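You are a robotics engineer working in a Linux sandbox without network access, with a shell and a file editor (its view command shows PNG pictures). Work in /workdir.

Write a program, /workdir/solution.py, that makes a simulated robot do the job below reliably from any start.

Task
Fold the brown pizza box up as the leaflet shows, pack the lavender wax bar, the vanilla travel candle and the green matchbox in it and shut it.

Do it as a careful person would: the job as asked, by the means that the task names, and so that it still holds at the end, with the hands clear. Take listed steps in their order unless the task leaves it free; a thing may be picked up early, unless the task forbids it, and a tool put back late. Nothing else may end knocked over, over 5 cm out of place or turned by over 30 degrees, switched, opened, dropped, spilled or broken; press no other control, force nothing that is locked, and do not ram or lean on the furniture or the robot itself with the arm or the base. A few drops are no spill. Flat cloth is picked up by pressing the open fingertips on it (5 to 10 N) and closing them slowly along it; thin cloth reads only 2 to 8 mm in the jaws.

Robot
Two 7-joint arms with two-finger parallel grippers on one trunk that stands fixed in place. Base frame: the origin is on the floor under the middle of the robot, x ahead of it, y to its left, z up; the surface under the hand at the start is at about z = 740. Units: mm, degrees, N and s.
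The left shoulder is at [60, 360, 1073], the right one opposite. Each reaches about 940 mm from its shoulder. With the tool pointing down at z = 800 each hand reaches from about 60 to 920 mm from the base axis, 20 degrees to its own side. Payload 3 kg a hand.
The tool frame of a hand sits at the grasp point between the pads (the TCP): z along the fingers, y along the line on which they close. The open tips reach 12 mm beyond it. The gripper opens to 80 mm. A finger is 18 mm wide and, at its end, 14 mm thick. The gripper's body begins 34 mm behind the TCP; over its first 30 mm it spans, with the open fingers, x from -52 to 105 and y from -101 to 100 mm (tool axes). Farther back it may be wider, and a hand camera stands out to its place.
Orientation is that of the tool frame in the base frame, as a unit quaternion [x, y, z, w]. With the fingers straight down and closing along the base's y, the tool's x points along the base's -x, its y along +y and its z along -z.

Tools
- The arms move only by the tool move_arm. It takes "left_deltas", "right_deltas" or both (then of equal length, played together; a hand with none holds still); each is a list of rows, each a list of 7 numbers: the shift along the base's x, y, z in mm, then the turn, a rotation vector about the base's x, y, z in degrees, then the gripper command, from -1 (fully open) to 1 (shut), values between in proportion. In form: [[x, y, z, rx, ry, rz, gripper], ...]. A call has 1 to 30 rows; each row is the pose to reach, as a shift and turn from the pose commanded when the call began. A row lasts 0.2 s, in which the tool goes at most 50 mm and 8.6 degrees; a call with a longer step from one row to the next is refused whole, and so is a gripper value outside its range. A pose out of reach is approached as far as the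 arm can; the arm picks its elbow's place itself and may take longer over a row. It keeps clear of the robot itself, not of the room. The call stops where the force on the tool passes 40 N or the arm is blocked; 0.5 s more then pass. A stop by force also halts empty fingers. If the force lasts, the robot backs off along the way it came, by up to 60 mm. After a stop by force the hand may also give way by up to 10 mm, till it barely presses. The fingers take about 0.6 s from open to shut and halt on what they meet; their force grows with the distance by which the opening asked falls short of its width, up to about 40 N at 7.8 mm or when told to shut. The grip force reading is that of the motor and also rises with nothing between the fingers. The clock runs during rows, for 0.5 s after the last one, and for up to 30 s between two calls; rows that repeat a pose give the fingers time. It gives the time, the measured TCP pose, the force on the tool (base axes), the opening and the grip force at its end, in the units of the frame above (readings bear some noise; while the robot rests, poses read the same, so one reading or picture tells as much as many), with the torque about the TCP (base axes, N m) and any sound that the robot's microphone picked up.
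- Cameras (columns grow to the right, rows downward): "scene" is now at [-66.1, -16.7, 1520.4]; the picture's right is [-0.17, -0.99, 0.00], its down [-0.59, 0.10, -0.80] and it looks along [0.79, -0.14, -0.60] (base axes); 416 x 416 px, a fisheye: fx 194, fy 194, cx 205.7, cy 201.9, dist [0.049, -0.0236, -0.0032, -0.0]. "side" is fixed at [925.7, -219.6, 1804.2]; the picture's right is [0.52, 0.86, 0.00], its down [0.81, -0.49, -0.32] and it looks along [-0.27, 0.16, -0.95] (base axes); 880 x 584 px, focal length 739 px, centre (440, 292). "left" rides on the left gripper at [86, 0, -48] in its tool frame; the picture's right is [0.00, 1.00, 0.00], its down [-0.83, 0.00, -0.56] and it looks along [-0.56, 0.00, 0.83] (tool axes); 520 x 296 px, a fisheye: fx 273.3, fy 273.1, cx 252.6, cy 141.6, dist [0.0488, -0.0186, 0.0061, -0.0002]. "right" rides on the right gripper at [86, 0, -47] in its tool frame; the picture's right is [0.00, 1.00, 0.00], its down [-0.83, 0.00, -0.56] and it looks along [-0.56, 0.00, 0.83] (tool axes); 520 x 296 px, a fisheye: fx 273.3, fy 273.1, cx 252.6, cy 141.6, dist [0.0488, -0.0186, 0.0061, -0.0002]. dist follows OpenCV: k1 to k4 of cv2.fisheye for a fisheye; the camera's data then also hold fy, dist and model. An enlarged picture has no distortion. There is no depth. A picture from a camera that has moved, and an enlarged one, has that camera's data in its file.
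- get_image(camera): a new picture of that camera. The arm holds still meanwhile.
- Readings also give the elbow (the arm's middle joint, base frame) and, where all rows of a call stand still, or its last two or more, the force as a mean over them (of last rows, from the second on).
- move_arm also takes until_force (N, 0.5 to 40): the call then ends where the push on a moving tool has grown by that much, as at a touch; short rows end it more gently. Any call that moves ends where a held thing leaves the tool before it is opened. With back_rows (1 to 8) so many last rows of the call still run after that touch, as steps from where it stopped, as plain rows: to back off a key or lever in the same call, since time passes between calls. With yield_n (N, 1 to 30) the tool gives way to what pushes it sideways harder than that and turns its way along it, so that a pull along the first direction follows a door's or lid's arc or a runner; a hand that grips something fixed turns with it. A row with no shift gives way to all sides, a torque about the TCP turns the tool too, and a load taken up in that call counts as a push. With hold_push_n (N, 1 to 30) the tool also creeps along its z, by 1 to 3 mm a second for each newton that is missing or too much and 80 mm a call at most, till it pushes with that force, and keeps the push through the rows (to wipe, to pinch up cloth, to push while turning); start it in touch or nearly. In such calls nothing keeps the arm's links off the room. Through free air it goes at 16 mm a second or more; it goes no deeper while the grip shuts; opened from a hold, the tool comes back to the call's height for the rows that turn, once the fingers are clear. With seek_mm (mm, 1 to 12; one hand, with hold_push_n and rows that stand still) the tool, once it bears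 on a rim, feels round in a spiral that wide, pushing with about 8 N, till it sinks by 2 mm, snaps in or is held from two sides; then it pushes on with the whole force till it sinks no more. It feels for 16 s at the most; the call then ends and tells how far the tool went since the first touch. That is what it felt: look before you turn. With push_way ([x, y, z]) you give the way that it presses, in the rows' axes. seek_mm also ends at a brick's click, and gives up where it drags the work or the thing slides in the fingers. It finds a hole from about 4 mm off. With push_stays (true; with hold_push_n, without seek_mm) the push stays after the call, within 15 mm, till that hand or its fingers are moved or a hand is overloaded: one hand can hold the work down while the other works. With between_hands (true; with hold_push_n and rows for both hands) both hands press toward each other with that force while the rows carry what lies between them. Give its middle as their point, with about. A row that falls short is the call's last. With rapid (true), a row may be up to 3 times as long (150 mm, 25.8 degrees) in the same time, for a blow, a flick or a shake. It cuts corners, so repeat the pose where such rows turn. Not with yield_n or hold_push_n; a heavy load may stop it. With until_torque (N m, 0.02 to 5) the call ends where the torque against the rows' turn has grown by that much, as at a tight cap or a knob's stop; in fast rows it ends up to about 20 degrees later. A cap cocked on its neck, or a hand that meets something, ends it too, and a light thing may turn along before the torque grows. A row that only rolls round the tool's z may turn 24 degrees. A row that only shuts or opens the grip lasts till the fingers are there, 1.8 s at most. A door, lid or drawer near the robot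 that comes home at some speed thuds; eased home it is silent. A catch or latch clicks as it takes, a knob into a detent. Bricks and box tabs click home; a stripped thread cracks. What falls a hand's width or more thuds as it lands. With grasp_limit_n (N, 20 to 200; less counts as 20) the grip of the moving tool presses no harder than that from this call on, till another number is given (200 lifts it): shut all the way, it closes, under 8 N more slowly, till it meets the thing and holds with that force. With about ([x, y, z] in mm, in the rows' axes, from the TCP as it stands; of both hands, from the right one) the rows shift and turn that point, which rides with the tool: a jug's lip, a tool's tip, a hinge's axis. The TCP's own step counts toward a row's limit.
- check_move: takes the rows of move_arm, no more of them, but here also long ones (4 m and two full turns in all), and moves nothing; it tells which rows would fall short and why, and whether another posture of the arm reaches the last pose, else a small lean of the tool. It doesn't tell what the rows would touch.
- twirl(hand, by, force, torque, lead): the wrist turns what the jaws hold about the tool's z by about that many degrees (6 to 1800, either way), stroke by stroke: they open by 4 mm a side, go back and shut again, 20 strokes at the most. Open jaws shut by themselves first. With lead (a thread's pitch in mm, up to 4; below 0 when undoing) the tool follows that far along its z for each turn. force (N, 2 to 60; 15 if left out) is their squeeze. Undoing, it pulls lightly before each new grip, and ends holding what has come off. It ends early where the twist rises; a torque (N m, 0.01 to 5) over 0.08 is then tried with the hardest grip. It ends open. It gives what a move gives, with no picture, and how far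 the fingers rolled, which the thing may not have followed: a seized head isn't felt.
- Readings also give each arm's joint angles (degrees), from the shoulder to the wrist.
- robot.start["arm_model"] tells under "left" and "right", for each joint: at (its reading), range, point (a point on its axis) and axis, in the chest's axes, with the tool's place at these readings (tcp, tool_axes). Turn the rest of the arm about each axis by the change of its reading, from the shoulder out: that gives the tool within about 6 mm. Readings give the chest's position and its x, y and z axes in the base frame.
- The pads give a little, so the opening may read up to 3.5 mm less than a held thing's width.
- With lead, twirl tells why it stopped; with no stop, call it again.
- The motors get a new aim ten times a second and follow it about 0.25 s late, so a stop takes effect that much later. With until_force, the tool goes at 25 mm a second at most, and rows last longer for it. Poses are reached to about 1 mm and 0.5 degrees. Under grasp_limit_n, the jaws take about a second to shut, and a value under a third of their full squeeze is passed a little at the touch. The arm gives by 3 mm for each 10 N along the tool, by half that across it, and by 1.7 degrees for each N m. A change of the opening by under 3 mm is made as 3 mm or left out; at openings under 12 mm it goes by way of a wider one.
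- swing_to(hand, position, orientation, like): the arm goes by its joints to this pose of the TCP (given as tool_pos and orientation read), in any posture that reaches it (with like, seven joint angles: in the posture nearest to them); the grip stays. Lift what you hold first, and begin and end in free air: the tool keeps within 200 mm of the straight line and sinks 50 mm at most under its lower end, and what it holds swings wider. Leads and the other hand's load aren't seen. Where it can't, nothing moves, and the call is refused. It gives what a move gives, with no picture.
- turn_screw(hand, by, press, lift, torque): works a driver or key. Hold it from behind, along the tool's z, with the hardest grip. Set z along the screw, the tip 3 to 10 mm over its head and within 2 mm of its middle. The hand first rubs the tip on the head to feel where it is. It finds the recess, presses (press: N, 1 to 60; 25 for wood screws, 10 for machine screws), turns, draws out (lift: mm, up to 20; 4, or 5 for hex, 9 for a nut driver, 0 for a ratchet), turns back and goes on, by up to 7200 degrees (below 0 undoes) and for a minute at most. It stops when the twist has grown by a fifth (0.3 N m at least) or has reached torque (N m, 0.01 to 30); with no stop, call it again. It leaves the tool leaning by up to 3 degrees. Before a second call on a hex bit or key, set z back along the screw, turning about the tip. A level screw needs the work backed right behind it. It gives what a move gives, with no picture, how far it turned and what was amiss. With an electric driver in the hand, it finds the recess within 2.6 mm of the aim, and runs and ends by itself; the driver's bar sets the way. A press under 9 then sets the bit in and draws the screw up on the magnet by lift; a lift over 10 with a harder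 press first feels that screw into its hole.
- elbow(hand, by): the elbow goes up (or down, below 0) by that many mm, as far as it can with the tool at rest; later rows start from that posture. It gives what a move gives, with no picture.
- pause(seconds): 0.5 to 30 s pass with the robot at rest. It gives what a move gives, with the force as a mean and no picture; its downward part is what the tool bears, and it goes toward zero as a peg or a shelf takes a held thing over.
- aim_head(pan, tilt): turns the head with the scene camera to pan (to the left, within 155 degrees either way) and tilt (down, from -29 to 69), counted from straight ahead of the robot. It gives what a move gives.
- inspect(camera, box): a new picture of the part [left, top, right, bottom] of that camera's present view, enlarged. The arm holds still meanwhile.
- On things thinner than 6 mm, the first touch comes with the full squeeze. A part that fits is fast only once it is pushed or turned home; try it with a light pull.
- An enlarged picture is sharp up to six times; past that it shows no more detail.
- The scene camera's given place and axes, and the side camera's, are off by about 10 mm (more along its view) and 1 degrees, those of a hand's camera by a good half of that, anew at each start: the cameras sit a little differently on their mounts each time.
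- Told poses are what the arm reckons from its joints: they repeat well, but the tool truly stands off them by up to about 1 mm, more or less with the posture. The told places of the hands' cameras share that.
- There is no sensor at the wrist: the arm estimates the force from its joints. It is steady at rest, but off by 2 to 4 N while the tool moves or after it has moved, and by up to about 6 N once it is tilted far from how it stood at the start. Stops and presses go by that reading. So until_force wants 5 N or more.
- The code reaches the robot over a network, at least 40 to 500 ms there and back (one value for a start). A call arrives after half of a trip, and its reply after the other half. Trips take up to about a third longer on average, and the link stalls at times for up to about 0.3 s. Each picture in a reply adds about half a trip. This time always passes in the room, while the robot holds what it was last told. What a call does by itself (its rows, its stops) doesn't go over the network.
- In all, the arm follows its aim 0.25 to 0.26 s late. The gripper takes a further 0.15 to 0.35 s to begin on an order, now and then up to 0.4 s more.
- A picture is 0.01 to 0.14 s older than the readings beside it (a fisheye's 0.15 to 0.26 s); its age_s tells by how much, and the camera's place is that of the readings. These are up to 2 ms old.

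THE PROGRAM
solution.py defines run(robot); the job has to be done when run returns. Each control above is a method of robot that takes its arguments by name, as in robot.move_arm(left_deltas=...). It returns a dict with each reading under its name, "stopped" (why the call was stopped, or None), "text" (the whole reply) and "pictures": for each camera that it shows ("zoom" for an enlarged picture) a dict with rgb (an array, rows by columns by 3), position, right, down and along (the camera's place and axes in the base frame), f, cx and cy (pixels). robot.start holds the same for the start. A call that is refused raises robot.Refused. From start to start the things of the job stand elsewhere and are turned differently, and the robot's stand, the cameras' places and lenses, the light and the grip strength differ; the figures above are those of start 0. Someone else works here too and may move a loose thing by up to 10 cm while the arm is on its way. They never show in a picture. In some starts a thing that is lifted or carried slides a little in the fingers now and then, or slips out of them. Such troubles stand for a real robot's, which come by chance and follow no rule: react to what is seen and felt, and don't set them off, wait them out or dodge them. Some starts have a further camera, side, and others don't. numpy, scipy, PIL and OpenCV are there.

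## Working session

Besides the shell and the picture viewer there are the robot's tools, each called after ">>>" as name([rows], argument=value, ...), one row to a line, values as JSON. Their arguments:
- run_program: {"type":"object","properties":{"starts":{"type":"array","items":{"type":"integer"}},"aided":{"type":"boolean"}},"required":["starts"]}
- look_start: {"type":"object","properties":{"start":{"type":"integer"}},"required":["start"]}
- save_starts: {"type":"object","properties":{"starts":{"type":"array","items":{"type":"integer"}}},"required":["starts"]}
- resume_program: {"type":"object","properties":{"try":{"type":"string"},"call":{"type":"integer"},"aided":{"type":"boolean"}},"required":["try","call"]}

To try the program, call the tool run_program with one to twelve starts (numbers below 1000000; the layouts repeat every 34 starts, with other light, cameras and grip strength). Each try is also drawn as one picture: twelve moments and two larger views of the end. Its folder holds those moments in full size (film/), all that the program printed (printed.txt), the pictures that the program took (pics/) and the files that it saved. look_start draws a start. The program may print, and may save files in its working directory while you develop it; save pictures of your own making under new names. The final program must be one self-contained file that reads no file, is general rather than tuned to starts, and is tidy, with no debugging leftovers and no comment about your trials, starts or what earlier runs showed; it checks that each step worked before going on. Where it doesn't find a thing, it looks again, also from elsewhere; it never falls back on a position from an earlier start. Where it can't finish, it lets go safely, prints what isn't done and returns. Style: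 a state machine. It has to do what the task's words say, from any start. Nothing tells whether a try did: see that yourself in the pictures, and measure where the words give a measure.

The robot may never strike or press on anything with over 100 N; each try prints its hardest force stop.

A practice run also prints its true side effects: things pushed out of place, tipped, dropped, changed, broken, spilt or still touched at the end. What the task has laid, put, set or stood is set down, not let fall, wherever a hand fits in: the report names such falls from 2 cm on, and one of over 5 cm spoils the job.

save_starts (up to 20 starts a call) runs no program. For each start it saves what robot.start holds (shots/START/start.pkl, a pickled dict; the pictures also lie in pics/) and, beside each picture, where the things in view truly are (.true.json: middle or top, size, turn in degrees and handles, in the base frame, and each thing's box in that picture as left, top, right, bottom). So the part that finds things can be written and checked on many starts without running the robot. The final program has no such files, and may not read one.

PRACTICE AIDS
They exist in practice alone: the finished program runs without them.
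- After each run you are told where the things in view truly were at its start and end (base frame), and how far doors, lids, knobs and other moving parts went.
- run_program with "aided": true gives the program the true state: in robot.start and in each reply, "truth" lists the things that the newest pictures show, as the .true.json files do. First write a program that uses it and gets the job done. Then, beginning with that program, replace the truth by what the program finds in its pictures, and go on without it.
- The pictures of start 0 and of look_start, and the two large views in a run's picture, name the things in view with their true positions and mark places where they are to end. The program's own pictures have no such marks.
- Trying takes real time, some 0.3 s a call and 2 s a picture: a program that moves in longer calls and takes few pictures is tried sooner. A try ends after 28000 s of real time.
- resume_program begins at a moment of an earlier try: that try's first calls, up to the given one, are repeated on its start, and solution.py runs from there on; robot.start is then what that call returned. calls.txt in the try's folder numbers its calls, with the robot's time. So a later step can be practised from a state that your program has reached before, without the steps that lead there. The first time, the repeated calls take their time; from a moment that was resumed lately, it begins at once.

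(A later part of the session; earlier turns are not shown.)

```bash
cd /workdir && cat dev/lib.py
```

```text
import numpy as np, cv2, pickle, re
from collections import defaultdict
from scipy.spatial.transform import Rotation as Rot
from PIL import Image
np.set_printoptions(precision=1, suppress=True, linewidth=200)
def rot(axis, deg):
    a = np.asarray(axis, float)
    return Rot.from_rotvec(a / np.linalg.norm(a) * np.radians(deg)).as_matrix()
X, Y, Z = np.eye(3)
DOWN = np.diag([-1., 1., -1.])
def V(*a): return np.array(a, float)
LOG = []
class Abort(Exception): pass
class Bot:
    def __init__(s, robot):
        s.robot = robot; s.r = robot.start; s.cmd = {}; s.g = {}
        for h in ('left', 'right'):
            s.sync(h); s.g[h] = -1.0 if s.r[h + '_opening'] > 78 else 1.0 if s.r[h+'_opening']<2 else 1 - s.r[h+'_opening']/40
        s.T = defaultdict(lambda: {'now': np.nan}); s.said = set(); s.stops = 0; s.quiet = False; s.strict = True; s.note(s.r)
    def note(s, r):
        s.r = r if 'left_tool_pos' in r else s.r
        LOG.append({k: v for k, v in r.items() if k not in ('pictures', 'arm_model')})
        tr = r.get('truth')
        if tr is not None:
            for t in (tr['things'] if isinstance(tr, dict) else tr):
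                s.T[t['name'].replace('brown pizza box', '').strip() or 'box'] = t
            s.seen = [t['name'].replace('brown pizza box', '').strip() or 'box' for t in (tr['things'] if isinstance(tr, dict) else tr)]
    def pose(s, h):
        return np.array(s.r[h + '_tool_pos'], float), Rot.from_quat(s.r[h + '_orientation']).as_matrix()
    def force(s, h): return np.array(s.r[h + '_contact_force'], float)
    def sync(s, h): s.cmd[h] = s.pose(h)
    def play(s, paths, **kw):
        n = max(len(p) for p in paths.values())
        paths = {h: list(p) + [p[-1]] * (n - len(p)) for h, p in paths.items()}
        for a in range(0, n, 30):
            args = {}
            for h, path in paths.items():
                p0, R0 = s.cmd[h]
                args[h + '_deltas'] = [[*map(float, p - p0), *map(float, np.degrees(Rot.from_matrix(R @ R0.T).as_rotvec())), float(g)] for p, R, g in path[a:a + 30]]
            r = s.robot.move_arm(**args, **kw); s.note(r)
            for h, path in paths.items():
                p, R, g = path[a:a + 30][-1]; s.cmd[h] = (p, R); s.g[h] = g
            if r['stopped']:
                s.sync('left'); s.sync('right')
                s.stops += 1
                if not s.quiet: print('STOP', r['stopped'][:75])
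                if s.strict: raise Abort
                return r
            odd = [l for l in r['text'].split('\n') if not re.match(r'(time_s|left_|right_|chest|head pan|truth|left joints|right joints|stops so far)', l)]
            if 'out of reach' in r['text']:
                s.sync('left'); s.sync('right'); print('SHORT', ' | '.join(odd)[:300]); raise Abort
            if odd and ' '.join(odd).strip() not in s.said:
                s.said.add(' '.join(odd).strip()); print('TEXT', ' | '.join(odd)[:300])
        return r
    def line(s, h, pts, step=40, turn=8):
        p0, R0 = s.cmd[h]; g = s.g[h]; out = []
        for pt in pts:
            p = np.asarray(pt[0], float); R = pt[1] if len(pt) > 1 and pt[1] is not None else R0
            g = pt[2] if len(pt) > 2 else g
            w = Rot.from_matrix(R @ R0.T).as_rotvec()
            n = max(1, int(np.ceil(max(np.linalg.norm(p - p0) / step, np.degrees(np.linalg.norm(w)) / turn))))
            for i in range(1, n + 1):
                out.append((p0 + (p - p0) * i / n, Rot.from_rotvec(w * i / n).as_matrix() @ R0, g))
            p0, R0 = p, R
        return out
    def go(s, left=None, right=None, step=40, turn=8, **kw):
        return s.play({h: s.line(h, p, step, turn) for h, p in (('left', left), ('right', right)) if p}, **kw)
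    def look(s, cam='side', box=None):
        r = s.robot.get_image(camera=cam) if box is None else s.robot.inspect(camera=cam, box=box)
        s.note(r); return list(r['pictures'].values())[0]
    def ang(s, *names):
        return ' '.join(f"{n}={s.T[n]['now']:.0f}{'' if n in s.seen else '?'}" for n in names if n in s.T)
    def frame(s):
        b = s.T['box']; s.o = V(b['centre'][0], b['centre'][1], 740); s.B = rot(Z, b['yaw'])
    def W(s, *p): return s.o + s.B @ V(*p)
    def L(s, p): return s.B.T @ (np.asarray(p) - s.o)
def hand(yaw=0, tilt=0, toward=0):
    """fingers down, camera toward azimuth 180+yaw; the body leans by tilt toward azimuth 'toward'"""
    a = np.radians(toward)
    return rot([-np.sin(a), np.cos(a), 0], tilt) @ rot(Z, yaw) @ DOWN
def tcp(tip, R, off=(0, 0, 12)): return np.asarray(tip, float) - R @ V(*off)
def tipz(b, h):
    p, R = b.pose(h); return b.L(p + R @ V(0, 0, 12))
def show(b, tag, *names):
    t = b.T['box']
    print(tag, 'L', tipz(b, 'left'), b.B.T @ b.force('left'), 'R', tipz(b, 'right'), b.B.T @ b.force('right'), b.L(t['centre']), t['yaw'], t['tilt'], b.ang(*names))
def H(az, tilt=0, toward=0): return hand(az - 180, tilt, toward)

def park(b, *hands):
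    b.go(**{h: [(V(450, 420 if h == 'left' else -420, 1000), H(90 if h == 'left' else 270), -1)] for h in hands})

def check(b, **paths):
    args = {}
    for h, path in paths.items():
        p0, R0 = b.cmd[h]
        args[h + '_deltas'] = [[*map(float, q[0] - p0), *map(float, np.degrees(Rot.from_matrix(q[1] @ R0.T).as_rotvec())), float(b.g[h])] for q in path]
    return b.robot.check_move(**args)

def run(robot):
    try: main(robot)
    except Abort: print('aborted')
    finally: pickle.dump(LOG, open('log.pkl', 'wb'))
def up_elbow(b, h):
    r = b.robot.elbow(hand=h, by=300); b.note(r)
def D(az): return V(np.cos(np.radians(az)), np.sin(np.radians(az)), 0)
def lowest(R):
    return V(9 * np.sign(-R[2, 0]) if abs(R[2, 0]) > 0.02 else 0, 0, 12)
def hold(b, h, u, v, R0, g=-1, force=22, z=3.0):
    R = b.B @ R0; off = lowest(R)
    b.go(**{h: [(tcp(b.W(u, v, 70), R, off), R, g), (tcp(b.W(u, v, z + 3), R, off),)]})
    b.go(**{h: [(tcp(b.W(u, v, z - force * 0.43), R, off),)]}, step=1.5)
def unhold(b, h, dz=60):
    p, R = b.cmd[h]
    b.go(**{h: [(p + 10 * Z,)]}, step=3); b.go(**{h: [(p + (10 + dz) * Z,)]})
def lift(b, h, R0, hinge, out, width, top, name, N=8, z0=0.0, back=12):
    """closed fingers push on the free edge of the panel whose crease passes through hinge (u, v); out: azimuth of the panel"""
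    R = b.B @ R0; n = b.B @ D(out); o = b.W(hinge[0], hinge[1], 1.4)
    off = lowest(R); t = R.T @ -n
    if abs(t[1]) > 0.7: off[1] = 14 * np.sign(t[1])
    else: off[0] = 9 * np.sign(t[0])
    def P(r, th=0.0):
        a = np.radians(th)
        return (tcp(o + (n * np.cos(a) + Z * np.sin(a)) * r + (z0 - 1.4) * (Z * np.cos(a) - n * np.sin(a)), R, off), R, 1)
    side = D(90 if h == 'left' else 270) * 40
    b.go(**{h: [(P(width + 7)[0] + 60 * Z + side, R, 1), (P(width + 7)[0] + 25 * Z,), (P(width + 6)[0] + 5 * Z,)]})
    b.go(**{h: [P(width + 4)]}, step=2)
    f0 = b.force(h) @ n
    r = width - 1
    for i in range(8):
        b.go(**{h: [P(r)]}, step=1.5)
        f = b.force(h) @ n
        if f >= N - 0.7: break
        r -= np.clip((N - f) * 0.5, 0.7, 3)
    msg = f'{name}: r {r:.1f} f {f:.1f}'
    last = 0
    for th in list(np.arange(10, top - 4, 12)) + [top]:
        k = int(np.ceil((th - last) / 3)); r2 = r - np.clip((N - f) * 0.45, -1, 2.5) - (1.0 if last < 20 else 0.3)
        b.go(**{h: [P(q, a) for q, a in zip(np.linspace(r, r2, k + 1)[1:], np.linspace(last, th, k + 1)[1:])]}); last = th; r = r2
        F = b.force(h); a = np.radians(th); f = F @ (n * np.cos(a) + Z * np.sin(a))
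        msg += f" | {th:.0f}: {b.T[name]['now']:.0f} r{r:.0f} {f:.0f},{F @ (Z * np.cos(a) - n * np.sin(a)):.0f}"
    b.go(**{h: [P(r, a) for a in np.linspace(top, top - 20, 5)[1:]] + [P(width + 8, top - 20)]}, step=4)
    b.go(**{h: [(b.cmd[h][0] + 25 * Z + side,)]})
    print(msg, '| rest', b.T[name]['now'], b.L(b.T['box']['centre'])[:2], b.T['box']['yaw'])
def radial(b, az, hinge, out, th, r, g, lean=None):
    """pose with the fingers pointing down a panel at th degrees, their tips r from its crease"""
    n = b.B @ D(out); a = np.radians(th); R = b.B @ H(az, 90 - (th if lean is None else lean), out)
    return (tcp(b.W(hinge[0], hinge[1], 1.4) + (n * np.cos(a) + Z * np.sin(a)) * r, R), R, g)

def drag(b, goal, yaw, force=11, pts=((10, -40), (20, 200))):
    b.frame(); o0 = b.o.copy(); a0 = b.T['box']['yaw']; o1 = V(goal[0], goal[1], 740)
    hands = (('right', pts[0], H(270, 15, 270)), ('left', pts[1], H(90, 10, 90)))
    def poses(t, z):
        B = rot(Z, a0 + (yaw - a0) * t); o = o0 + (o1 - o0) * t
        return {h: (tcp(o + B @ V(*q, z), B @ R0, lowest(R0)), B @ R0, 1) for h, q, R0 in hands}
    def go(seq, **kw): return b.go(**{h: [p[h] for p in seq] for h in ('left', 'right')}, **kw)
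    go([poses(0, 80), poses(0, 7)]); z = 3 - 0.43 * force
    go([poses(0, z)], step=1.5); show(b, 'press')
    n = int(max(np.linalg.norm(o1 - o0), abs(yaw - a0) * 3) / 8) + 1
    go([poses(t, z) for t in np.linspace(0, 1, n + 1)[1:]]); show(b, 'dragged')
    go([poses(1, 8)], step=3); go([poses(1, 80)])
    print('drag error', V(*b.T['box']['centre'][:2]) - goal, b.T['box']['yaw'] - yaw); b.frame()
def pusher(b, h, R0, hinge, out):
    R = b.B @ R0; n = b.B @ D(out); o = b.W(hinge[0], hinge[1], 1.4)
    off = lowest(R); t = R.T @ -n
    if abs(t[1]) > 0.7: off[1] = 14 * np.sign(t[1])
    else: off[0] = 9 * np.sign(t[0])
    def P(a, z): return (tcp(o + n * a + Z * z, R, off), R, 1)
    def where():
        p, Rr = b.pose(h); q = p + Rr @ off - o; F = b.force(h)
        return V(q @ n, q[2], F @ n, F[2])
    return P, where
def arc(th, width, grip):
    """place (outward, up) of the fingers' leading lower edge for a panel at th degrees"""
    a = np.radians(th); c, s = np.cos(a), np.sin(a)
    if th < 90: return width * c + 1.5 * s, width * s - 1.5 * c - grip
    return (width - grip) * c + 1.5 * s, (width - grip) * s - 1.5 * c
def sweep(P, a, z, width, grip, step=5):
    return [P(*arc(t, width, grip)) for t in np.linspace(a, z, int(abs(z - a) / step) + 2)]

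def retry(b, fn, n=4):
    for i in range(n):
        try: return fn()
        except Abort:
            b.strict = False
            for h in ('left', 'right'):
                p, R = b.cmd[h]
                if p[2] < 860: b.go(**{h: [(V(p[0], p[1], 860),)]})
            b.strict = True; b.frame()
    raise Abort
def drag2(b, goal, yaw, force=10, pts=((10, -40), (20, 200))):
    for it in range(5):
        b.frame(); o0 = b.o.copy(); a0 = b.T['box']['yaw']; o1 = V(goal[0], goal[1], 740)
        if np.linalg.norm(o1 - o0) < 8 and abs(a0 - yaw) < 2.5: return
        hands = (('right', pts[0], H(270, 15, 270)), ('left', pts[1], H(90, 10, 90)))
        def poses(t, z):
            B = rot(Z, a0 + (yaw - a0) * t); o = o0 + (o1 - o0) * t
            return {h: (tcp(o + B @ V(*q, z), B @ R0, lowest(R0)), B @ R0, 1) for h, q, R0 in hands}
        def go(seq, **kw): return b.go(**{h: [p[h] for p in seq] for h in ('left', 'right')}, **kw)
        b.strict = False
        go([poses(0, 40), poses(0, 7)]); z = 3 - 0.43 * force
        go([poses(0, z)], step=1.5)
        n = int(max(np.linalg.norm(o1 - o0), abs(yaw - a0) * 3) / 8) + 1
        go([poses(t, z) for t in np.linspace(0, 1.08, n + 1)[1:]])
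        b.go(**{h: [(b.cmd[h][0] + 10 * Z,)] for h in ('left', 'right')}, step=3)
        b.go(**{h: [(b.cmd[h][0] + 30 * Z,)] for h in ('left', 'right')})
        b.strict = True
        print('drag error', V(*b.T['box']['centre'][:2]) - goal, b.T['box']['yaw'] - yaw); b.frame()

GIVE = 0.42
class Pair:
    """a holder pressing on the blank and a pusher working on a panel"""
    def __init__(s, b, holder='right', pusher='left', press=22): s.b = b; s.h = holder; s.p = pusher; s.press = press
    def hold(s, u, v, R0, g=1):
        b = s.b; R = b.B @ R0; off = lowest(R)
        b.go(**{s.h: [(tcp(b.W(u, v, 70), R, off), R, g), (tcp(b.W(u, v, 6), R, off),)]})
        b.go(**{s.h: [(tcp(b.W(u, v, 3 - 12 * GIVE), R, off),)]}, step=2)
        for i in range(2): s.step(None, V(0, 0, 0))
    def step(s, path, push):
        """plays the pusher's rows while the holder takes up the push expected at their end (force on the pusher)"""
        b = s.b; want = V(-push[0], -push[1], s.press or 0)
        p, R = b.cmd[s.h]; d = (b.force(s.h) - want) * GIVE * 0.8
        n = len(path) if path else 2
        rows = {s.h: [(p + d * (i + 1) / n, R, b.g[s.h]) for i in range(n)]}
        if s.press is None: rows = {}
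        if path: rows[s.p] = path
        b.play(rows)
    def setup(s, R0, hinge, out, width):
        b = s.b; s.R = R = b.B @ R0; s.n = n = b.B @ D(out); s.o = b.W(hinge[0], hinge[1], 1.4); s.width = width
        s.off = lowest(R); t = R.T @ -n
        if abs(t[1]) > 0.7: s.off[1] = 14 * np.sign(t[1])
        else: s.off[0] = 9 * np.sign(t[0])
    def P(s, q, extra=0): return (tcp(s.o + s.n * q[0] + Z * q[1] + extra, s.R, s.off), s.R, 1)
    def where(s):
        p, R = s.b.pose(s.p); q = p + R @ s.off - s.o
        return V(q @ s.n, q[2])
    def push(s):
        F = s.b.force(s.p); return V(F @ s.n, F[2])
    def corner(s, th):
        a = np.radians(th); return V(s.width * np.cos(a) + 1.5 * np.sin(a), s.width * np.sin(a) - 1.5 * np.cos(a))
    def aim(s, Hn):
        if s.press is None: return Hn * s.n
        d = s.b.pose(s.p)[0] + s.R @ s.off - s.b.pose(s.h)[0]; d[2] = 0
        t = d - s.n * (d @ s.n)
        return Hn * (s.n + t / max(d @ s.n, 1.4 * np.linalg.norm(t)))
    def lift(s, name, th0, top, Hn, z0=0.5, fresh=True):
        b = s.b; c = s.corner(th0); q = V(c[0] + 6, z0 - 1.4); e = V(0, 0, 0)
        if fresh: b.go(**{s.p: [s.P(q + V(1, 60)), s.P(q + V(0, 8))]})
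        b.go(**{s.p: [s.P(q)]}, step=3)
        q[0] -= 4
        def lack(Hn):
            d = (b.force(s.p) - s.aim(Hn)) * GIVE * 0.8; d[2] = 0
            return d
        for i in range(10):
            f = s.push()[0]
            if f > Hn - 1: break
            want = min(Hn, f + 7) if f >= 2.5 else 0
            d = lack(want) if want else -3 * s.n
            s.step([s.P(q, e + d / 2), s.P(q, e + d)], s.aim(want or 2)); e += d
        msg = f'{name}: at {s.where()} f {b.B.T @ b.force(s.p)} hold {b.B.T @ b.force(s.h)}'
        last = th0
        for th in np.linspace(th0, top, int((top - th0) / 16) + 2)[1:]:
            d = np.clip(lack(Hn), -2, 2)
            s.step([s.P(q + s.corner(last + (th - last) * t) - c, e + d * t) for t in np.linspace(0, 1, 5)[1:]], s.aim(Hn)); last = th; e += d
            msg += f" | {th:.0f}: {b.T[name]['now']:.0f} {s.where()} {s.push()}"
        p = s.P(q + s.corner(top) - c, e)[0]; p1 = s.P(q + V(6, 8))[0]
        s.step([(p + (p1 - p) * t, s.R, 1) for t in np.linspace(0, 1, 9)[1:]], V(0, 0, 0))
        print(msg, '| rest', b.T[name]['now'], b.L(b.T['box']['centre'])[:2], b.T['box']['yaw'])
        return b.T[name]['now']
    def edge(s, th, grip):
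        a = np.radians(th); c, sn = np.cos(a), np.sin(a)
        if th < 90: return s.corner(th) - V(0, grip)
        return V((s.width - grip) * c + 1.5 * sn, (s.width - grip) * sn - 1.5 * c)
    def bend(s, name, th0, top, grip, rest=0, wait=0):
        b = s.b; last = th0; err = V(0, 0); msg = name
        b.go(**{s.p: [s.P(s.edge(th0, grip) + V(5, 0))]}, step=10)
        def load(th):
            a = np.radians(th); M = min(8 * max(th - th0, 0), 230 + 0.4 * th)
            return M / (s.width - grip) * V(np.sin(a), -np.cos(a))
        for th in np.linspace(th0, top, int((top - th0) / 20) + 2)[1:]:
            s.step([s.P(s.edge(a, grip) - GIVE * load(a) + err) for a in np.linspace(last, th, 5)[1:]], s.aim(load(th)[0])); last = th
            err += 0.7 * (s.edge(th, grip) - s.where())
            msg += f" | {th:.0f}:{b.T[name]['now']:.0f} {s.push()}"
        if wait:
            b.note(b.robot.pause(seconds=wait)); msg += f" later {b.T[name]['now']} {s.push()}"
        th1 = rest or 0.6 * (top - 15) - 10
        ths = np.linspace(top, th1, 10)[1:]
        s.step([s.P(s.edge(a, grip) + (err - GIVE * load(top)) * (a - th1) / (top - th1)) for a in ths], V(0, 0, 0))
        print(msg, '| rest', b.T[name]['now'], b.L(b.T['box']['centre'])[:2], b.T['box']['yaw'])
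        return b.T[name]['now']



def ear(b, h, name, R0, su, sv, top=150, r=37, wait=6, z=30):
    b.frame(); R = b.B @ R0
    def P(th, extra=0, z=z):
        a = np.radians(th); along = V(-su * np.sin(a), sv * np.cos(a), 0); m = V(su * np.cos(a), sv * np.sin(a), 0)
        m = b.B @ m; t = R.T @ m; gap = 9 * abs(t[0]) + 14 * abs(t[1]) + 1.5 + extra
        return (tcp(b.W(su * 86, sv * 84.3, z) + b.B @ along * r + m * gap, R), R, 1)
    b.go(**{h: [P(0, 14, 90), P(0, 14)]}); msg = name; last = 0
    for th in (45, 90, top):
        b.go(**{h: [P(a) for a in np.linspace(last, th, 6)[1:]]}); last = th
        msg += f" | {th}: {b.T[name]['now']:.0f} side {b.T[name.split()[0] + ' side']['now']:.0f} {np.linalg.norm(b.force(h)):.0f}N {b.L(b.T['box']['centre'])} {b.T['box']['yaw']}"
    if wait: b.note(b.robot.pause(seconds=wait))
    b.go(**{h: [P(a) for a in np.linspace(top, 70, 8)[1:]] + [P(70, 0, 90)]})
    print(msg, 'rest', b.ang(name, name.split()[0] + ' side'), b.L(b.T['box']['centre'])[:2], b.T['box']['yaw'])
def pinch(b, h, su, v, R0, z=26, out=7):
    b.frame(); R = b.B @ rot(Y, su * out) @ R0; u = su * (81.5 + z * np.tan(np.radians(out)))
    b.go(**{h: [(tcp(b.W(u + su * 6, v, 90), R), R, 0), (tcp(b.W(u, v, z), R),)]})
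    b.go(**{h: [(b.cmd[h][0], R, 1)]})
    print('pinched', b.r[h + '_opening'], b.force(h), b.L(b.T['box']['centre']), b.T['box']['yaw'], b.T['box']['tilt'])
def release(b, h):
    p, R = b.cmd[h]
    b.go(**{h: [(p, R, 0.2)]}); b.go(**{h: [(p + 70 * Z,)]})
```

```bash
cd /workdir && for e in e16 e17 e18 e18b e20 e21 e25; do echo "#### $e"; cat dev/$e.py; done
```

```text
#### e16
def main(robot):
    b = Bot(robot); b.frame(); print(b.o); park(b, 'left', 'right')
    drag2(b, (552, 110), 0, 6); b.go(left=[(b.W(0, 300, 100),)], right=[(b.W(0, -60, 100),)])
    RH = H(270, 15, 270); RP = H(90, 15, 90); k = Pair(b)
    def first(name, s, out, v):
        b.go(left=[(b.W(140 * s, 200, 100), b.B @ RP, 1)]); up_elbow(b, 'left')
        k.hold(0, -v, RH); b.frame(); k.setup(RP, (81.5 * s, v), out, 48.1)
        b.go(left=[(b.W(140 * s, 80, 100),)])
        if s > 0:
            th = k.lift(name, 0, 30, 13, 0.5)
            th = k.lift(name, th, 55, 8, 1.5, fresh=False)
        else: k.lift(name, 0, 55, 8, -9)
        b.go(left=[(b.W(150 * s, 70, 100),), (b.W(130 * s, 200, 100),)]); up_elbow(b, 'left'); unhold(b, 'right')
        if b.T[name]['now'] < 12: raise Abort
    retry(b, lambda: first('left side', -1, 180, 38), 2)
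    retry(b, lambda: first('right side', 1, 0, 28), 2)
    print('calls', len(LOG))
    b.frame(); k.hold(0, -168, RH)
    for name, s, out, tops in (('right side', 1, 0, ((130, 10),)), ('left side', -1, 180, ((130, 30),))):
        b.frame(); k.setup(RP, (81.5 * s, -30), out, 48.1)
        th = b.T[name]['now']
        b.go(left=[(b.W(s * 140, 60, 100), b.B @ RP), k.P(V(k.edge(th, 10)[0] + 8, 70))])
        for top, wait in tops:
            th = k.bend(name, th, top, 10, wait=wait)
        b.go(left=[(b.cmd['left'][0] + 50 * Z,), (b.W(s * 100, 150, 110),)]); up_elbow(b, 'left')
    print('calls', len(LOG)); b.frame()
    ear(k, 'left back ear', H(90, 5, 90), -1, 1)
    ear(k, 'right back ear', H(90, 10, 150), 1, 1, wait=10)
    unhold(b, 'right', 90); b.go(right=[(b.W(0, -250, 120),)])
    k = Pair(b, 'left', 'right', 12); k.hold(0, 190, RP); b.frame()
    ear(k, 'left front ear', H(270, 5, 270), -1, -1, top=150)
    ear(k, 'right front ear', H(270, 10, 210), 1, -1, top=150, wait=10)
    unhold(b, 'left', 90); print('calls', len(LOG))
    park(b, 'left', 'right'); b.look('side')
#### e17
def main(robot):
    b = Bot(robot); b.frame()
    unhold(b, 'right', 80); b.sync('right')
    for su, name in ((-1, 'left'), (1, 'right')):
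        b.go(left=[(b.W(su * 100, 170, 110),)])
        pinch(b, 'right', su, -45, H(270, 15, 270))
        ear(b, 'left', name + ' back ear', H(90, 10, 90), su, 1)
        release(b, 'right')
    for su, name in ((-1, 'left'), (1, 'right')):
        b.go(right=[(b.W(su * 100, -170, 110),)])
        pinch(b, 'left', su, 45, H(90, 15, 90))
        ear(b, 'right', name + ' front ear', H(270, 10, 270), su, -1)
        if su < 0: release(b, 'left')
    b.go(right=[(b.W(0, -220, 110),)]); print('calls', len(LOG))
    b.look('side')
#### e18
def main(robot):
    b = Bot(robot); b.frame(); b.g['left'] = 1; b.g['right'] = 1
    names = ('front wall', 'wall top', 'inner wall', 'right side', 'left front ear', 'right front ear')
    def tell(tag):
        p, R = b.pose('right'); t = b.T['box']
        print(tag, b.L(p + 12 * R[:, 2])[1:], 'w', b.r['right_opening'], 'F', (b.B.T @ b.force('right')), '|', ' '.join(f"{b.T[n]['now']:.0f}{'' if n in b.seen else '?'}" for n in names), '|', b.L(t['centre']), t['yaw'], t['tilt'], b.r.get('sound') or '')
    release(b, 'left'); pinch(b, 'left', -1, 55, H(90, 25, 90), out=0); b.frame(); print(len(LOG))
    k = Pair(b, 'left', 'right', None); k.setup(H(180), (-45, -86.5), 270, 103.1)
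    th = k.lift('front wall', 0, 42, 9, 0.5); tell('lifted')
    if th < 5: raise Abort
    print(len(LOG))
    R = b.B @ H(180)
    def P(a, z, w=0, lead=True):
        v = -86.5 - a - (13 if lead else 0) - w / 2
        return (tcp(b.W(0, v, z + 1.4), R), R, 1 - w / 40)
    def A(th, r): return P(r * np.cos(np.radians(th)), r * np.sin(np.radians(th)))
    b.go(right=[P(108, 6)])
    last = 6
    for th in (30, 60, 85, 100):
        b.go(right=[A(a, np.interp(a, (6, 45), (99, 84))) for a in np.linspace(last, th, 6)[1:]]); last = th; tell(f'up {th}')
    def T(ph, r): return -3 - r * np.sin(np.radians(ph)) + 1.5 * np.cos(np.radians(ph)), 48 + r * np.cos(np.radians(ph)) + 1.5 * np.sin(np.radians(ph))
    last = 20
    for ph in (50, 80):
        b.go(right=[P(*T(a, 39)) for a in np.linspace(last, ph, 6)[1:]]); last = ph; tell(f'over {ph}')
    a, z = T(80, 39)
    b.go(right=[P(a, z, w) for w in np.linspace(0, 46, 10)]); tell('open')
    def Dn(ph, r, gap):
        a = -6.8 - r * np.sin(np.radians(ph)) + 1.5 * np.cos(np.radians(ph)); z = 48 + r * np.cos(np.radians(ph)) + 1.5 * np.sin(np.radians(ph))
        return P(a, z, gap - a, False)
    last = 85
    for ph, gap in ((110, 12), (125, 3), (140, 2), (155, 1.5), (170, 1.5), (180, 1)):
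        b.go(right=[Dn(a, 25, gap) for a in np.linspace(last, ph, 6)[1:]]); last = ph; tell(f'down {ph}')
    b.go(right=[(b.cmd['right'][0], R, 1)]); tell('squeeze')
    b.go(right=[(b.cmd['right'][0], R, 0.4)]); tell('open')
    b.go(right=[(b.cmd['right'][0] + 70 * Z,), (b.W(0, -250, 140),)]); release(b, 'left'); b.go(left=[(b.W(0, 250, 140),)]); tell('end')
    print(len(LOG)); b.look('side')
#### e18b
def main(robot):
    b = Bot(robot); b.frame(); b.g['left'] = 1; b.g['right'] = 1
    names = ('front wall', 'wall top', 'inner wall', 'right side', 'left front ear', 'right front ear')
    def tell(tag):
        p, R = b.pose('right'); t = b.T['box']
        print(tag, b.L(p + 12 * R[:, 2])[1:], 'w', b.r['right_opening'], 'F', (b.B.T @ b.force('right')), '|', ' '.join(f"{b.T[n]['now']:.0f}{'' if n in b.seen else '?'}" for n in names), '|', b.L(t['centre']), t['yaw'], t['tilt'], b.r.get('sound') or '')
    R = b.B @ H(180)
    def P(a, z, w=0, lead=True):
        v = -86.5 - a - (13 if lead else 0) - w / 2
        return (tcp(b.W(0, v, z + 1.4), R), R, 1 - w / 40)
    W = 50
    def A(th, r): return P(r * np.cos(np.radians(th)), r * np.sin(np.radians(th)), W)
    b.go(right=[P(112, 6, W)]); b.go(right=[P(108, 6, W)])
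    last = 6
    for th in (40, 70, 105):
        b.go(right=[A(a, np.interp(a, (6, 40, 105), (100, 88, 84))) for a in np.linspace(last, th, 7)[1:]]); last = th; tell(f'up {th}')
    def T(ph, r): return -3 - r * np.sin(np.radians(ph)) + 1.5 * np.cos(np.radians(ph)), 48 + r * np.cos(np.radians(ph)) + 1.5 * np.sin(np.radians(ph))
    last = 30
    for ph in (60, 90):
        b.go(right=[P(*T(a, np.interp(a, (30, 90), (41, 50))), W) for a in np.linspace(last, ph, 6)[1:]]); last = ph; tell(f'over {ph}')
    r = 34; sag = 2
    for ph, gap in ((105, 10), (120, 7), (135, 4), (150, 2.5), (165, 1.5), (180, 1.5)):
        a = -6.8 - r * np.sin(np.radians(ph)) + 1.5 * np.cos(np.radians(ph)); z = 48 + r * np.cos(np.radians(ph)) + 1.5 * np.sin(np.radians(ph))
        b.go(right=[P(a, z - sag, gap - a, False)], step=2); tell(f'down {ph} want {z + 1.4:.0f}')
        sag = np.clip(GIVE * b.force('right')[2], 0, 7)
    b.go(right=[(b.cmd['right'][0], R, 1)]); tell('squeeze')
    b.go(right=[(b.cmd['right'][0], R, 0.4)]); tell('open')
    b.go(right=[(b.cmd['right'][0] + 70 * Z,), (b.W(0, -250, 140),)]); release(b, 'left'); b.go(left=[(b.W(0, 250, 140),)]); tell('end')
    print(len(LOG)); b.look('side')
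#### e20
def main(robot):
    b = Bot(robot); b.frame(); b.g['left'] = 1
    names = ('front wall', 'wall top', 'inner wall', 'right side', 'left front ear', 'right front ear')
    def tell(tag):
        p, R = b.pose('right'); t = b.T['box']
        print(tag, b.L(p + 12 * R[:, 2])[1:], 'w', b.r['right_opening'], b.r['right_grasp_force'], 'F', (b.B.T @ b.force('right')), '|', ' '.join(f"{b.T[n]['now']:.1f}{'' if n in b.seen else '?'}" for n in names), '|', b.L(t['centre']), t['yaw'], t['tilt'], [(k, b.r[k]) for k in b.r if 'sound' in k or 'heard' in k])
    R = b.cmd['right'][1]
    def P(v, z, w): return (tcp(b.W(0, v, z), R), R, 1 - w / 40)
    b.go(right=[(b.cmd['right'][0] + Z,)]); b.sync('right')
    b.go(right=[P(-82.8, 11, 24)]); tell('low')
    b.go(right=[P(-82.8, 11, 0)], grasp_limit_n=20); tell('squeeze 20')
    b.note(robot.pause(seconds=3)); tell('wait')
    for z in (5, 0, -4, -7):
        b.go(right=[P(-82.8, z, 0)], step=1); tell(f'down {z}')
    b.go(right=[P(-82.8, -7, 12)]); tell('open 12')
    b.go(right=[P(-82.8, -6, 12)]); tell('open 12')
    b.go(right=[P(-82.8, -6, 15)]); tell('open 15')
    b.go(right=[P(-82.8, 12, 15)], step=3); tell('up')
    b.go(right=[P(-82.8, 12, 24)], step=3); tell('open')
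    b.go(right=[(b.cmd['right'][0] + 70 * Z,), (b.W(0, -250, 140),)]); release(b, 'left'); b.go(left=[(b.W(0, 250, 140),)]); tell('end')
    b.note(robot.pause(seconds=20)); tell('later'); print(len(LOG))
#### e21
def main(robot):
    b = Bot(robot); b.frame()
    pinch(b, 'left', -1, 20, H(90, 10, 90), out=0)
    p, R = b.cmd['left']; b.go(left=[(p + V(0, -80, 1),)], step=15); release(b, 'left'); b.frame()
    RH = H(270, 12, 270); RP = H(90, 15, 90); k = Pair(b)
    b.go(left=[(b.W(-140, 330, 100), b.B @ RP, 1)], right=[(b.W(0, 100, 130), b.B @ RH, 1)]); up_elbow(b, 'left')
    k.hold(0, 162, RH); print(len(LOG), b.ang('left back ear', 'right back ear'))
    for name, s, out in (('left lid wing', -1, 180), ('right lid wing', 1, 0)):
        b.frame(); k.setup(RP, (77 * s, 255), out, 39.5)
        b.go(left=[(b.W(130 * s, 290, 100),)])
        if s > 0:
            th = k.lift(name, 0, 32, 14, 0.5)
            th = k.lift(name, th, 58, 9, 1.5, fresh=False)
        else: th = k.lift(name, 0, 58, 9, -9)
        if th < 15: raise Abort
        k.bend(name, th, 160, 9, wait=7)
        b.go(left=[(b.cmd['left'][0] + 50 * Z,), (b.W(s * 100, 330, 110),)]); up_elbow(b, 'left'); print(len(LOG))
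    name = 'lid flap'; b.frame(); k.setup(H(90), (0, 297.6), 90, 40.4)
    b.go(left=[(b.W(0, 360, 100), b.B @ H(90))])
    th = k.lift(name, 0, 32, 14, 0.5)
    th = k.lift(name, th, 58, 9, 1.5, fresh=False)
    if th < 15: raise Abort
    k.bend(name, th, 165, 9, wait=7)
    b.go(left=[(b.cmd['left'][0] + 50 * Z,), (b.W(0, 380, 130),)]); up_elbow(b, 'left')
    unhold(b, 'right', 100); b.go(right=[(b.W(0, -200, 140),)])
    print(len(LOG)); b.look('side')
#### e25
def main(robot):
    b = Bot(robot); b.frame(); b.g['left'] = b.g['right'] = 1
    RH = H(270, 12, 270); RP = H(180, 15, 180); k = Pair(b)
    unhold(b, 'right', 10); b.sync('right'); k.hold(0, 166, RH)
    name = 'lid flap'; b.frame(); k.setup(RP, (0, 297.6), 90, 40.4)
    b.go(left=[(b.W(0, 380, 100), b.B @ RP)])
    b.go(left=[k.P(V(20, 6))]); b.go(left=[k.P(V(20, -1))], step=1); print('touch', k.where(), k.push())
    zc = k.where()[1] + 1.4 - 3; b.go(left=[k.P(V(20, 6)), k.P(V(47, 6))], step=6)
    th = k.lift(name, 0, 32, 12, zc + 0.1, fresh=False)
    th = k.lift(name, th, 58, 9, zc + 1.5, fresh=False)
    if th < 15: raise Abort
    b.go(left=[(b.W(0, 380, 60),)])
    k.setup(H(90, 8, 90), (0, 297.6), 90, 40.4); b.go(left=[k.P(V(60, 50)), k.P(V(50, 12))])
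    k.bend(name, th, 105, 9, wait=8)
    b.go(left=[(b.cmd['left'][0] + 50 * Z,), (b.W(0, 380, 130),)]); up_elbow(b, 'left')
    unhold(b, 'right', 100); b.go(right=[(b.W(0, -100, 140),)]); print(len(LOG))
    names = ('back wall', 'lid', 'lid flap', 'left lid wing', 'right lid wing', 'left back ear', 'left side')
    def tell(tag):
        t = b.T['box']
        print(tag, k.where(), k.push(), '|', ' '.join(f"{b.T[n]['now']:.0f}{'' if n in b.seen else '?'}" for n in names), '|', b.L(t['centre']), t['yaw'], t['tilt'], b.r.get('heard') or '')
    pinch(b, 'right', -1, -50, H(270, 32, 270), z=34, out=0); b.frame()
    k = Pair(b, 'right', 'left', None); k.setup(H(90, 25, 90), (0, 86.5), 90, 212.6)
    def e(a): return V(np.cos(np.radians(a)), np.sin(np.radians(a)))
    b.go(left=[k.P(V(250, 60)), k.P(V(240, 14))]); b.go(left=[k.P(V(212, 14))], step=4); tell('touch')
    last = 0
    def F(a): return np.interp(a, (0, 30, 60), (212, 207, 200)) * e(a) + 14 * e(a + 90) * max(0, 1 - a / 80)
    for a in (12, 25, 40, 55):
        b.go(left=[k.P(F(x)) for x in np.linspace(last, a, 5)[1:]]); last = a; tell(f'lift {a}')
    b.note(robot.pause(seconds=2))
    b.go(left=[k.P(F(55) + V(90, -20))]); tell('off'); print(len(LOG))
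```

```bash
cd /workdir && for e in e27 e28 e30 e31; do echo "#### $e"; cat dev/$e.py; done; cat tools_cam.py tools_lay.py tools_log.py tools_mont.py mk.sh; ls runs | tail -30; ls runs/058_start29 runs/058_start29/pics
```

```text
#### e27
def main(robot):
    b = Bot(robot); b.frame(); b.g['left'] = b.g['right'] = 1
    names = ('back wall', 'lid', 'lid flap', 'left lid wing', 'right lid wing', 'left back ear', 'left side')
    def tell(tag):
        t = b.T['box']
        print(tag, b.r['left_opening'], b.B.T @ b.force('left'), b.B.T @ b.force('right'), '|', ' '.join(f"{b.T[n]['now']:.0f}{'' if n in b.seen else '?'}" for n in names), '|', b.L(t['centre']), t['yaw'], t['tilt'], b.r.get('heard') or '')
    pinch(b, 'right', -1, -50, H(270, 32, 270), z=34, out=0); b.frame()
    def e(a): return V(0, np.cos(np.radians(a)), np.sin(np.radians(a)))
    def G(be, ga, depth=18, pull=0, g=1):
        R = b.B @ H(180, 90 - be - ga, 90)
        return (tcp(b.W(*(V(0, 86.5, 1.4) + (211.1 + pull) * e(be) + depth * e(be + ga))), R), R, g)
    b.go(left=[G(0, 70, 90, g=0), G(0, 70, g=0)]); b.go(left=[G(0, 70)]); tell('pinched')
    last = V(0, 70)
    def to(*a):
        nonlocal last
        b.go(left=[G(*x, pull=3) for x in np.linspace(last, a, 6)[1:]]); last = V(*a); tell(f'to {a}')
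    to(20, 70); to(40, 65); to(60, 58); to(75, 52); to(89, 48)
    b.note(robot.pause(seconds=8)); tell('held'); to(70, 55); to(48, 62)
    b.go(left=[G(48, 62, g=0)]); b.go(left=[G(48, 62, 90, g=0)]); tell('off')
    b.go(left=[(b.W(0, 330, 260), b.B @ H(90, 25, 90), 1)]); 
    p, R = b.cmd['right']; b.go(right=[(p, R, 0.2)]); b.go(right=[(p - 70 * R[:, 2],)]); b.frame(); tell('free'); print(len(LOG))
    for name, width, spot, az1 in (('lavender wax bar', 44, (30, 10), 270), ('vanilla travel candle', 54, (-35, -24), 180), ('green matchbox', 37, (-34, 39), 270)):
        t = b.T[name]; c = V(*t['centre'][:2], 740)
        az = 270 if width == 54 else 180 + t['yaw'] % 180
        R = H(az); g = 1 - min(width + 24, 80) / 40
        b.go(right=[(c + 150 * Z, R, g), (tcp(c + 7 * Z, R),)])
        b.go(right=[(b.cmd['right'][0], R, 1)], grasp_limit_n=20); w = b.r['right_opening']
        b.frame(); R1 = b.B @ H(az1)
        b.go(right=[(c + 120 * Z,), (b.W(*spot, 120), R1), (tcp(b.W(*spot, 18), R1),)])
        b.go(right=[(tcp(b.W(*spot, 9.5), R1),)], step=2); f = b.force('right')
        b.go(right=[(b.cmd['right'][0], R1, 1 - (width + 8) / 40)]); b.go(right=[(b.W(*spot, 130),)])
        print(name, w, f, b.L(b.T[name]['centre']), b.T[name]['yaw'], b.L(b.T['box']['centre']), b.T['box']['yaw'])
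    b.go(right=[(b.W(0, -200, 140), b.B @ H(270), 1)], grasp_limit_n=200); tell('end'); print(len(LOG)); b.look('side', [250, 150, 650, 450])
#### e28
def main(robot):
    b = Bot(robot); b.frame(); b.g['left'] = b.g['right'] = 1
    names = ('back wall', 'lid', 'lid flap', 'left lid wing', 'right lid wing', 'left back ear', 'left side')
    def tell(tag):
        t = b.T['box']
        print(tag, b.B.T @ b.force('left'), b.B.T @ b.force('right'), '|', ' '.join(f"{b.T[n]['now']:.0f}{'' if n in b.seen else '?'}" for n in names), '|', b.L(t['centre']), t['yaw'], t['tilt'], b.r.get('heard') or '')
    def e(a): return V(0, np.cos(np.radians(a)), np.sin(np.radians(a)))
    def K(be): return V(0, 86.5, 1.4) + 48.2 * e(be)
    def edge(q, R0, u=0): R = b.B @ R0; return (tcp(b.W(*(q + V(u, 0, 0))), R, (-9, 0, 12)), R, 1)
    RL = H(90, 45, 90); RR = H(270, 22, 270)
    def E(be, ph, grip=16):
        t = be + ph
        if t < 45: return K(be) + 164.4 * e(t) + 1.5 * e(t - 90) - grip * e(45)
        return K(be) + (164.4 - grip) * e(t) + 1.5 * e(t - 90)
    R = b.B @ H(270, 40, 270)
    b.go(right=[(tcp(b.W(0, -110, 100), R), R, 1), (tcp(b.W(0, -86, 56), R),)], left=[edge(E(30, 0) + 50 * e(0), RL, 25)]); b.go(right=[(tcp(b.W(0, -86, 43), R),)], step=1.5); tell('wall top')
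    last = V(30, 0); b.go(left=[edge(E(*last), RL, 25)], step=10)
    def to(*a):
        nonlocal last
        b.go(left=[edge(E(*x), RL, 25) for x in np.linspace(last, a, 6)[1:]]); last = V(*a); tell(f'to {a}')
    to(55, 5); to(85, 12); to(90, 25); to(90, 40); to(90, 51); print(len(LOG))
    def Q(ps, ga, r=19, be=89): t = 180 - ps; return K(be) + 162.9 * e(t) + r * e(t + ga) + 1.5 * e(t + ga - 90)
    p = b.cmd['right'][0]
    b.go(right=[(p + 12 * Z,)], step=3)
    b.go(right=[(p + b.B @ V(0, -50, 30),), (p + b.B @ V(-25, -60, 130),), edge(Q(39, 62) + 20 * e(120), RR, -25), edge(Q(39, 62) + 4 * e(120), RR, -25)]); tell('over')
    b.go(right=[edge(Q(36, 66), RR, -25)], step=4); tell('on flap')
    RB = H(90, 15, 90)
    b.go(left=[edge(E(90, 51) + 25 * e(50), RL, 25), edge(V(0, 120, 110), RB), edge(V(0, 105, 43), RB)]); tell('left behind')
    b.go(left=[edge(V(0, 88.5, 43), RB)], step=3); tell('backstop'); print(len(LOG))
    last = V(36, 66)
    for a in ((29, 80), (22, 96), (17, 104), (12, 103), (8.5, 100)):
        b.go(right=[edge(Q(*x), RR, -25) for x in np.linspace(last, a, 5)[1:]]); last = V(*a); tell(f'tuck {a}')
    q = Q(8.5, 100)
    b.go(right=[edge(q + 12 * e(160), RR, -25)], step=3); tell('let go')
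    RU = H(270, 10, 270)
    b.go(right=[edge(q + V(0, -15, 45), RR, -25), edge(V(0, -52, 100), RU), edge(V(0, -52, 78), RU)]); tell('above')
    b.go(right=[edge(V(0, -52, 50), RU)], step=3); tell('down')
    b.note(robot.pause(seconds=10)); tell('held')
    b.go(right=[edge(V(0, -52, 60), RU)], left=[edge(V(0, 100, 43), RB)], step=3); tell('off')
    b.go(right=[edge(V(0, -150, 160), RU)], left=[edge(V(0, 200, 160), RB)]); tell('clear')
    b.note(robot.pause(seconds=30)); tell('later'); print(len(LOG)); b.look('side', [300, 200, 560, 400])
#### e30
def main(robot):
    b = Bot(robot); b.frame(); b.g['left'] = b.g['right'] = 1
    names = ('back wall', 'lid', 'lid flap', 'left lid wing', 'right lid wing', 'left back ear', 'left side')
    def tell(tag):
        t = b.T['box']; p, R = b.pose('right')
        print(tag, b.L(p + R @ V(-9, 0, 12))[1:], b.B.T @ b.force('left'), b.B.T @ b.force('right'), '|', ' '.join(f"{b.T[n]['now']:.1f}{'' if n in b.seen else '?'}" for n in names), '|', b.L(t['centre']), t['yaw'], t['tilt'], b.r.get('heard') or '')
    def e(a): return V(0, np.cos(np.radians(a)), np.sin(np.radians(a)))
    def K(be): return V(0, 86.5, 1.4) + 48.2 * e(be)
    def edge(q, R0, u=0): R = b.B @ R0; return (tcp(b.W(*(q + V(u, 0, 0))), R, (-9, 0, 12)), R, 1)
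    def RR(ps): return H(270, np.interp(ps, (10, 36), (35, 22)), 270)
    def Q(ps, ga, r=20, be=89): t = 180 - ps; return K(be) + 162.9 * e(t) + r * e(t + ga) + 1.5 * e(t + ga - 90)
    def span(ps, off=V(0, 0, 0)):
        al = ps + 8.5; R = b.B @ H(180, al, 90)
        return (tcp(b.W(*(V(30, 88.5, 38) + off + 40 * e(180 - al))), R), R, -1)
    tell('start')
    p, R = b.cmd['left']
    b.go(left=[(p + 25 * (b.B @ e(50)),), (b.W(30, 110, 190),), span(38, V(0, 45, 70))]); b.go(left=[span(38, V(0, 10, 10))]); tell('behind')
    b.go(left=[span(36)], step=3); tell('span'); print(len(LOG))
    last = V(36, 66)
    for a in ((29, 80), (23, 96), (18, 108), (13, 108), (9.5, 104)):
        xs = np.linspace(last, a, 5)[1:]
        b.go(right=[edge(Q(*x), RR(x[0]), -25) for x in xs], left=[span(x[0] - 1) for x in xs]); last = V(*a); tell(f'tuck {a}')
    q = Q(9.5, 104)
    b.go(right=[edge(q + 14 * e(165), RR(10), -25)], step=3); tell('let go'); print(len(LOG))
    b.go(left=[span(4)], turn=1.5); tell('lower')
    b.go(left=[span(-3)], turn=1.5); tell('lower')
    b.note(robot.pause(seconds=10)); tell('held')
    b.go(left=[span(6)], turn=2); tell('lifted')
    b.go(left=[span(6, V(0, 10, 5))], step=2); tell('off')
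    b.go(right=[edge(V(0, -150, 160), RR(10))], left=[span(10, V(0, 60, 120))]); tell('clear')
    b.note(robot.pause(seconds=30)); tell('later'); print(len(LOG)); b.look('side', [300, 200, 560, 400])
#### e31
def main(robot):
    b = Bot(robot); b.frame(); print(b.o); park(b, 'left', 'right')
    r = robot.aim_head(pan=10, tilt=48); print(r['head pan, tilt'], list(r.get('pictures', {})))
    b.go(right=[(V(500, -300, 950),)]); print(b.r['head pan, tilt'])
    b.go(left=[(V(500, 400, 950),)]); print(b.r['head pan, tilt'])
    p = b.look('scene'); print(b.r['head pan, tilt'])
    p = b.look('scene', [140, 150, 270, 230]); print(p['rgb'].shape, {k: v for k, v in p.items() if k != 'rgb'})
    p = b.look('scene', [150, 140, 260, 250]); print(p['rgb'].shape, {k: v for k, v in p.items() if k != 'rgb'})
    b.B = np.eye(3)
    def ok(h, tip, R):
        t = check(b, **{h: [(tcp(tip, R), R)]})['text']; m = re.search(r'([\d.]+) mm', t)
        return t
    print(ok('right', V(716, 95, 766), rot(Y, 5) @ H(270, 15, 270))[:400])
    print(ok('right', V(816, 95, 766), rot(Y, 5) @ H(270, 15, 270))[:400])
    print(check(b, right=[(V(816, 95, 766), H(270))]).keys())
import numpy as np, cv2, json
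def load(path):
    p=json.load(open(path[:-4]+'.json')); p['rgb']=cv2.imread(path)[:,:,::-1].copy(); return p
def project(p,P):
    d=np.asarray(P,float)-np.asarray(p['position'])
    x=d@np.asarray(p['right']); y=d@np.asarray(p['down']); z=d@np.asarray(p['along'])
    if p.get('model')=='fisheye':
        r=np.hypot(x,y); th=np.arctan2(r,z); k=p['dist']
        td=th*(1+k[0]*th**2+k[1]*th**4+k[2]*th**6+k[3]*th**8)
        s=td/np.maximum(r,1e-9)
        return np.stack([p['f']*s*x+p['cx'],p['fy']*s*y+p['cy']],-1)
    return np.stack([p['f']*x/z+p['cx'],p['f']*y/z+p['cy']],-1)
def ortho(p,c,yaw,z,ur,vr,res):
    # rows: u descending, columns: v descending (as the robot sees)
    u=np.arange(ur[1],ur[0],-res); v=np.arange(vr[1],vr[0],-res)
    V,U=np.meshgrid(v,u); a=np.radians(yaw)
    P=np.stack([c[0]+U*np.cos(a)-V*np.sin(a),c[1]+U*np.sin(a)+V*np.cos(a),np.full(U.shape,z)],-1)
    q=project(p,P).astype(np.float32)
    return cv2.remap(p['rgb'],q[...,0],q[...,1],cv2.INTER_CUBIC)
import json,glob,numpy as np,cv2
from tools_cam import *
def truth(s):
    T={}
    for f in glob.glob(f'shots/{s}/pics/*.true.json'):
        j=json.load(open(f))
        for t in (j['things'] if isinstance(j,dict) else j): T[t['name']]=t
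    return T
if __name__=='__main__':
  tiles=[]
  for s in range(34):
    T=truth(s); b=T['brown pizza box']
    g=[T.get(n) for n in ('lavender wax bar','vanilla travel candle','green matchbox')]
    p=load(glob.glob(f'shots/{s}/pics/*scene.png')[0])
    o=ortho(p,(0,0),0,740,(330,1050),(-760,660),4)
    print(s,'box',b['centre'][:2],b['yaw'],' '.join(f"({t['centre'][0]:.0f},{t['centre'][1]:.0f},{t['yaw']:.0f})" if t else '?' for t in g))
    cv2.putText(o,str(s),(2,14),0,0.5,(255,255,0),1); tiles.append(o)
  tiles+= [tiles[0]*0]*2
  m=np.vstack([np.hstack(tiles[i:i+4]) for i in range(0,36,4)])
  cv2.imwrite('v/lay.png',m[:,:,::-1])
import pickle, sys, glob, numpy as np
from scipy.spatial.transform import Rotation as Rot
np.set_printoptions(precision=1,suppress=True,linewidth=220)
d=sorted(glob.glob(f'runs/{int(sys.argv[1]):03d}_*'))[0]
L=pickle.load(open(d+'/log.pkl','rb'))
a,b=int(sys.argv[2]),int(sys.argv[3]); hs=sys.argv[4].split(',') if len(sys.argv)>4 else ['left','right']
f=lambda v,n=1:','.join(f'{x:.{n}f}' for x in v)
for i in range(a,min(b,len(L))):
    r=L[i]; s=f"{i}"
    for h in hs:
        if h+'_tool_pos' in r:
            R=Rot.from_quat(r[h+'_orientation']).as_matrix(); p=np.array(r[h+'_tool_pos'])+R[:,2]*12
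            s+=f" {h[0]} {f(p)} F {f(r[h+'_contact_force'],0)} t{r[h+'_wrist_torque'][2]:.1f} w{r[h+'_opening']:.0f}"
        else:
            t=[t for t in r.get('truth',[]) if t['name'].endswith(h)]
            if t: s+=f" | {t[0]['now']}" if 'now' in t[0] else f" | {f(t[0]['centre'][:2],0)} {t[0].get('yaw')}"
    print(s,(r.get('stopped') or '')[:30])
import sys,cv2,numpy as np
def mont(files,cols,out,w=None,labels=None):
    ims=[cv2.imread(f) if isinstance(f,str) else f for f in files]
    if w: ims=[cv2.resize(i,(w,int(i.shape[0]*w/i.shape[1])),interpolation=cv2.INTER_AREA if w<i.shape[1] else cv2.INTER_CUBIC) for i in ims]
    H=max(i.shape[0] for i in ims); W=max(i.shape[1] for i in ims)
    rows=(len(ims)+cols-1)//cols
    M=np.zeros((rows*H,cols*W,3),np.uint8)
    for k,i in enumerate(ims):
        r,c=divmod(k,cols); M[r*H:r*H+i.shape[0],c*W:c*W+i.shape[1]]=i
        lab=labels[k] if labels else (files[k].split('/')[-1] if isinstance(files[k],str) else str(k))
        cv2.putText(M,lab,(c*W+3,r*H+14),0,0.5,(0,255,255),1)
    cv2.imwrite(out,M)
if __name__=='__main__':
    mont(sys.argv[4:],int(sys.argv[2]),sys.argv[1],int(sys.argv[3]) or None)
#!/bin/sh
cd /workdir; cat dev/lib.py dev/$1.py > solution.py; python3 -m py_compile solution.py
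029_start28
030_start28
031_start28
032_start28
033_start28
034_start28
035_start28
036_start28
037_start28
038_start28
039_start28
040_start28
041_start28
042_start28
043_start28
044_start28
045_start28
046_start28
047_start28
048_start28
049_start28
050_start28
051_start28
052_start28
053_start28
054_start28
055_start28
056_start28
057_start28
058_start29
runs/058_start29:
calls.txt
film
film.png
log.pkl
pics
printed.txt
solution.py

runs/058_start29/pics:
000_left.json
000_left.png
000_right.json
000_right.png
000_scene.json
000_scene.png
000_side.json
000_side.png
006_scene.json
006_scene.png
007_zoom.json
007_zoom.png
008_zoom.json
008_zoom.png
```

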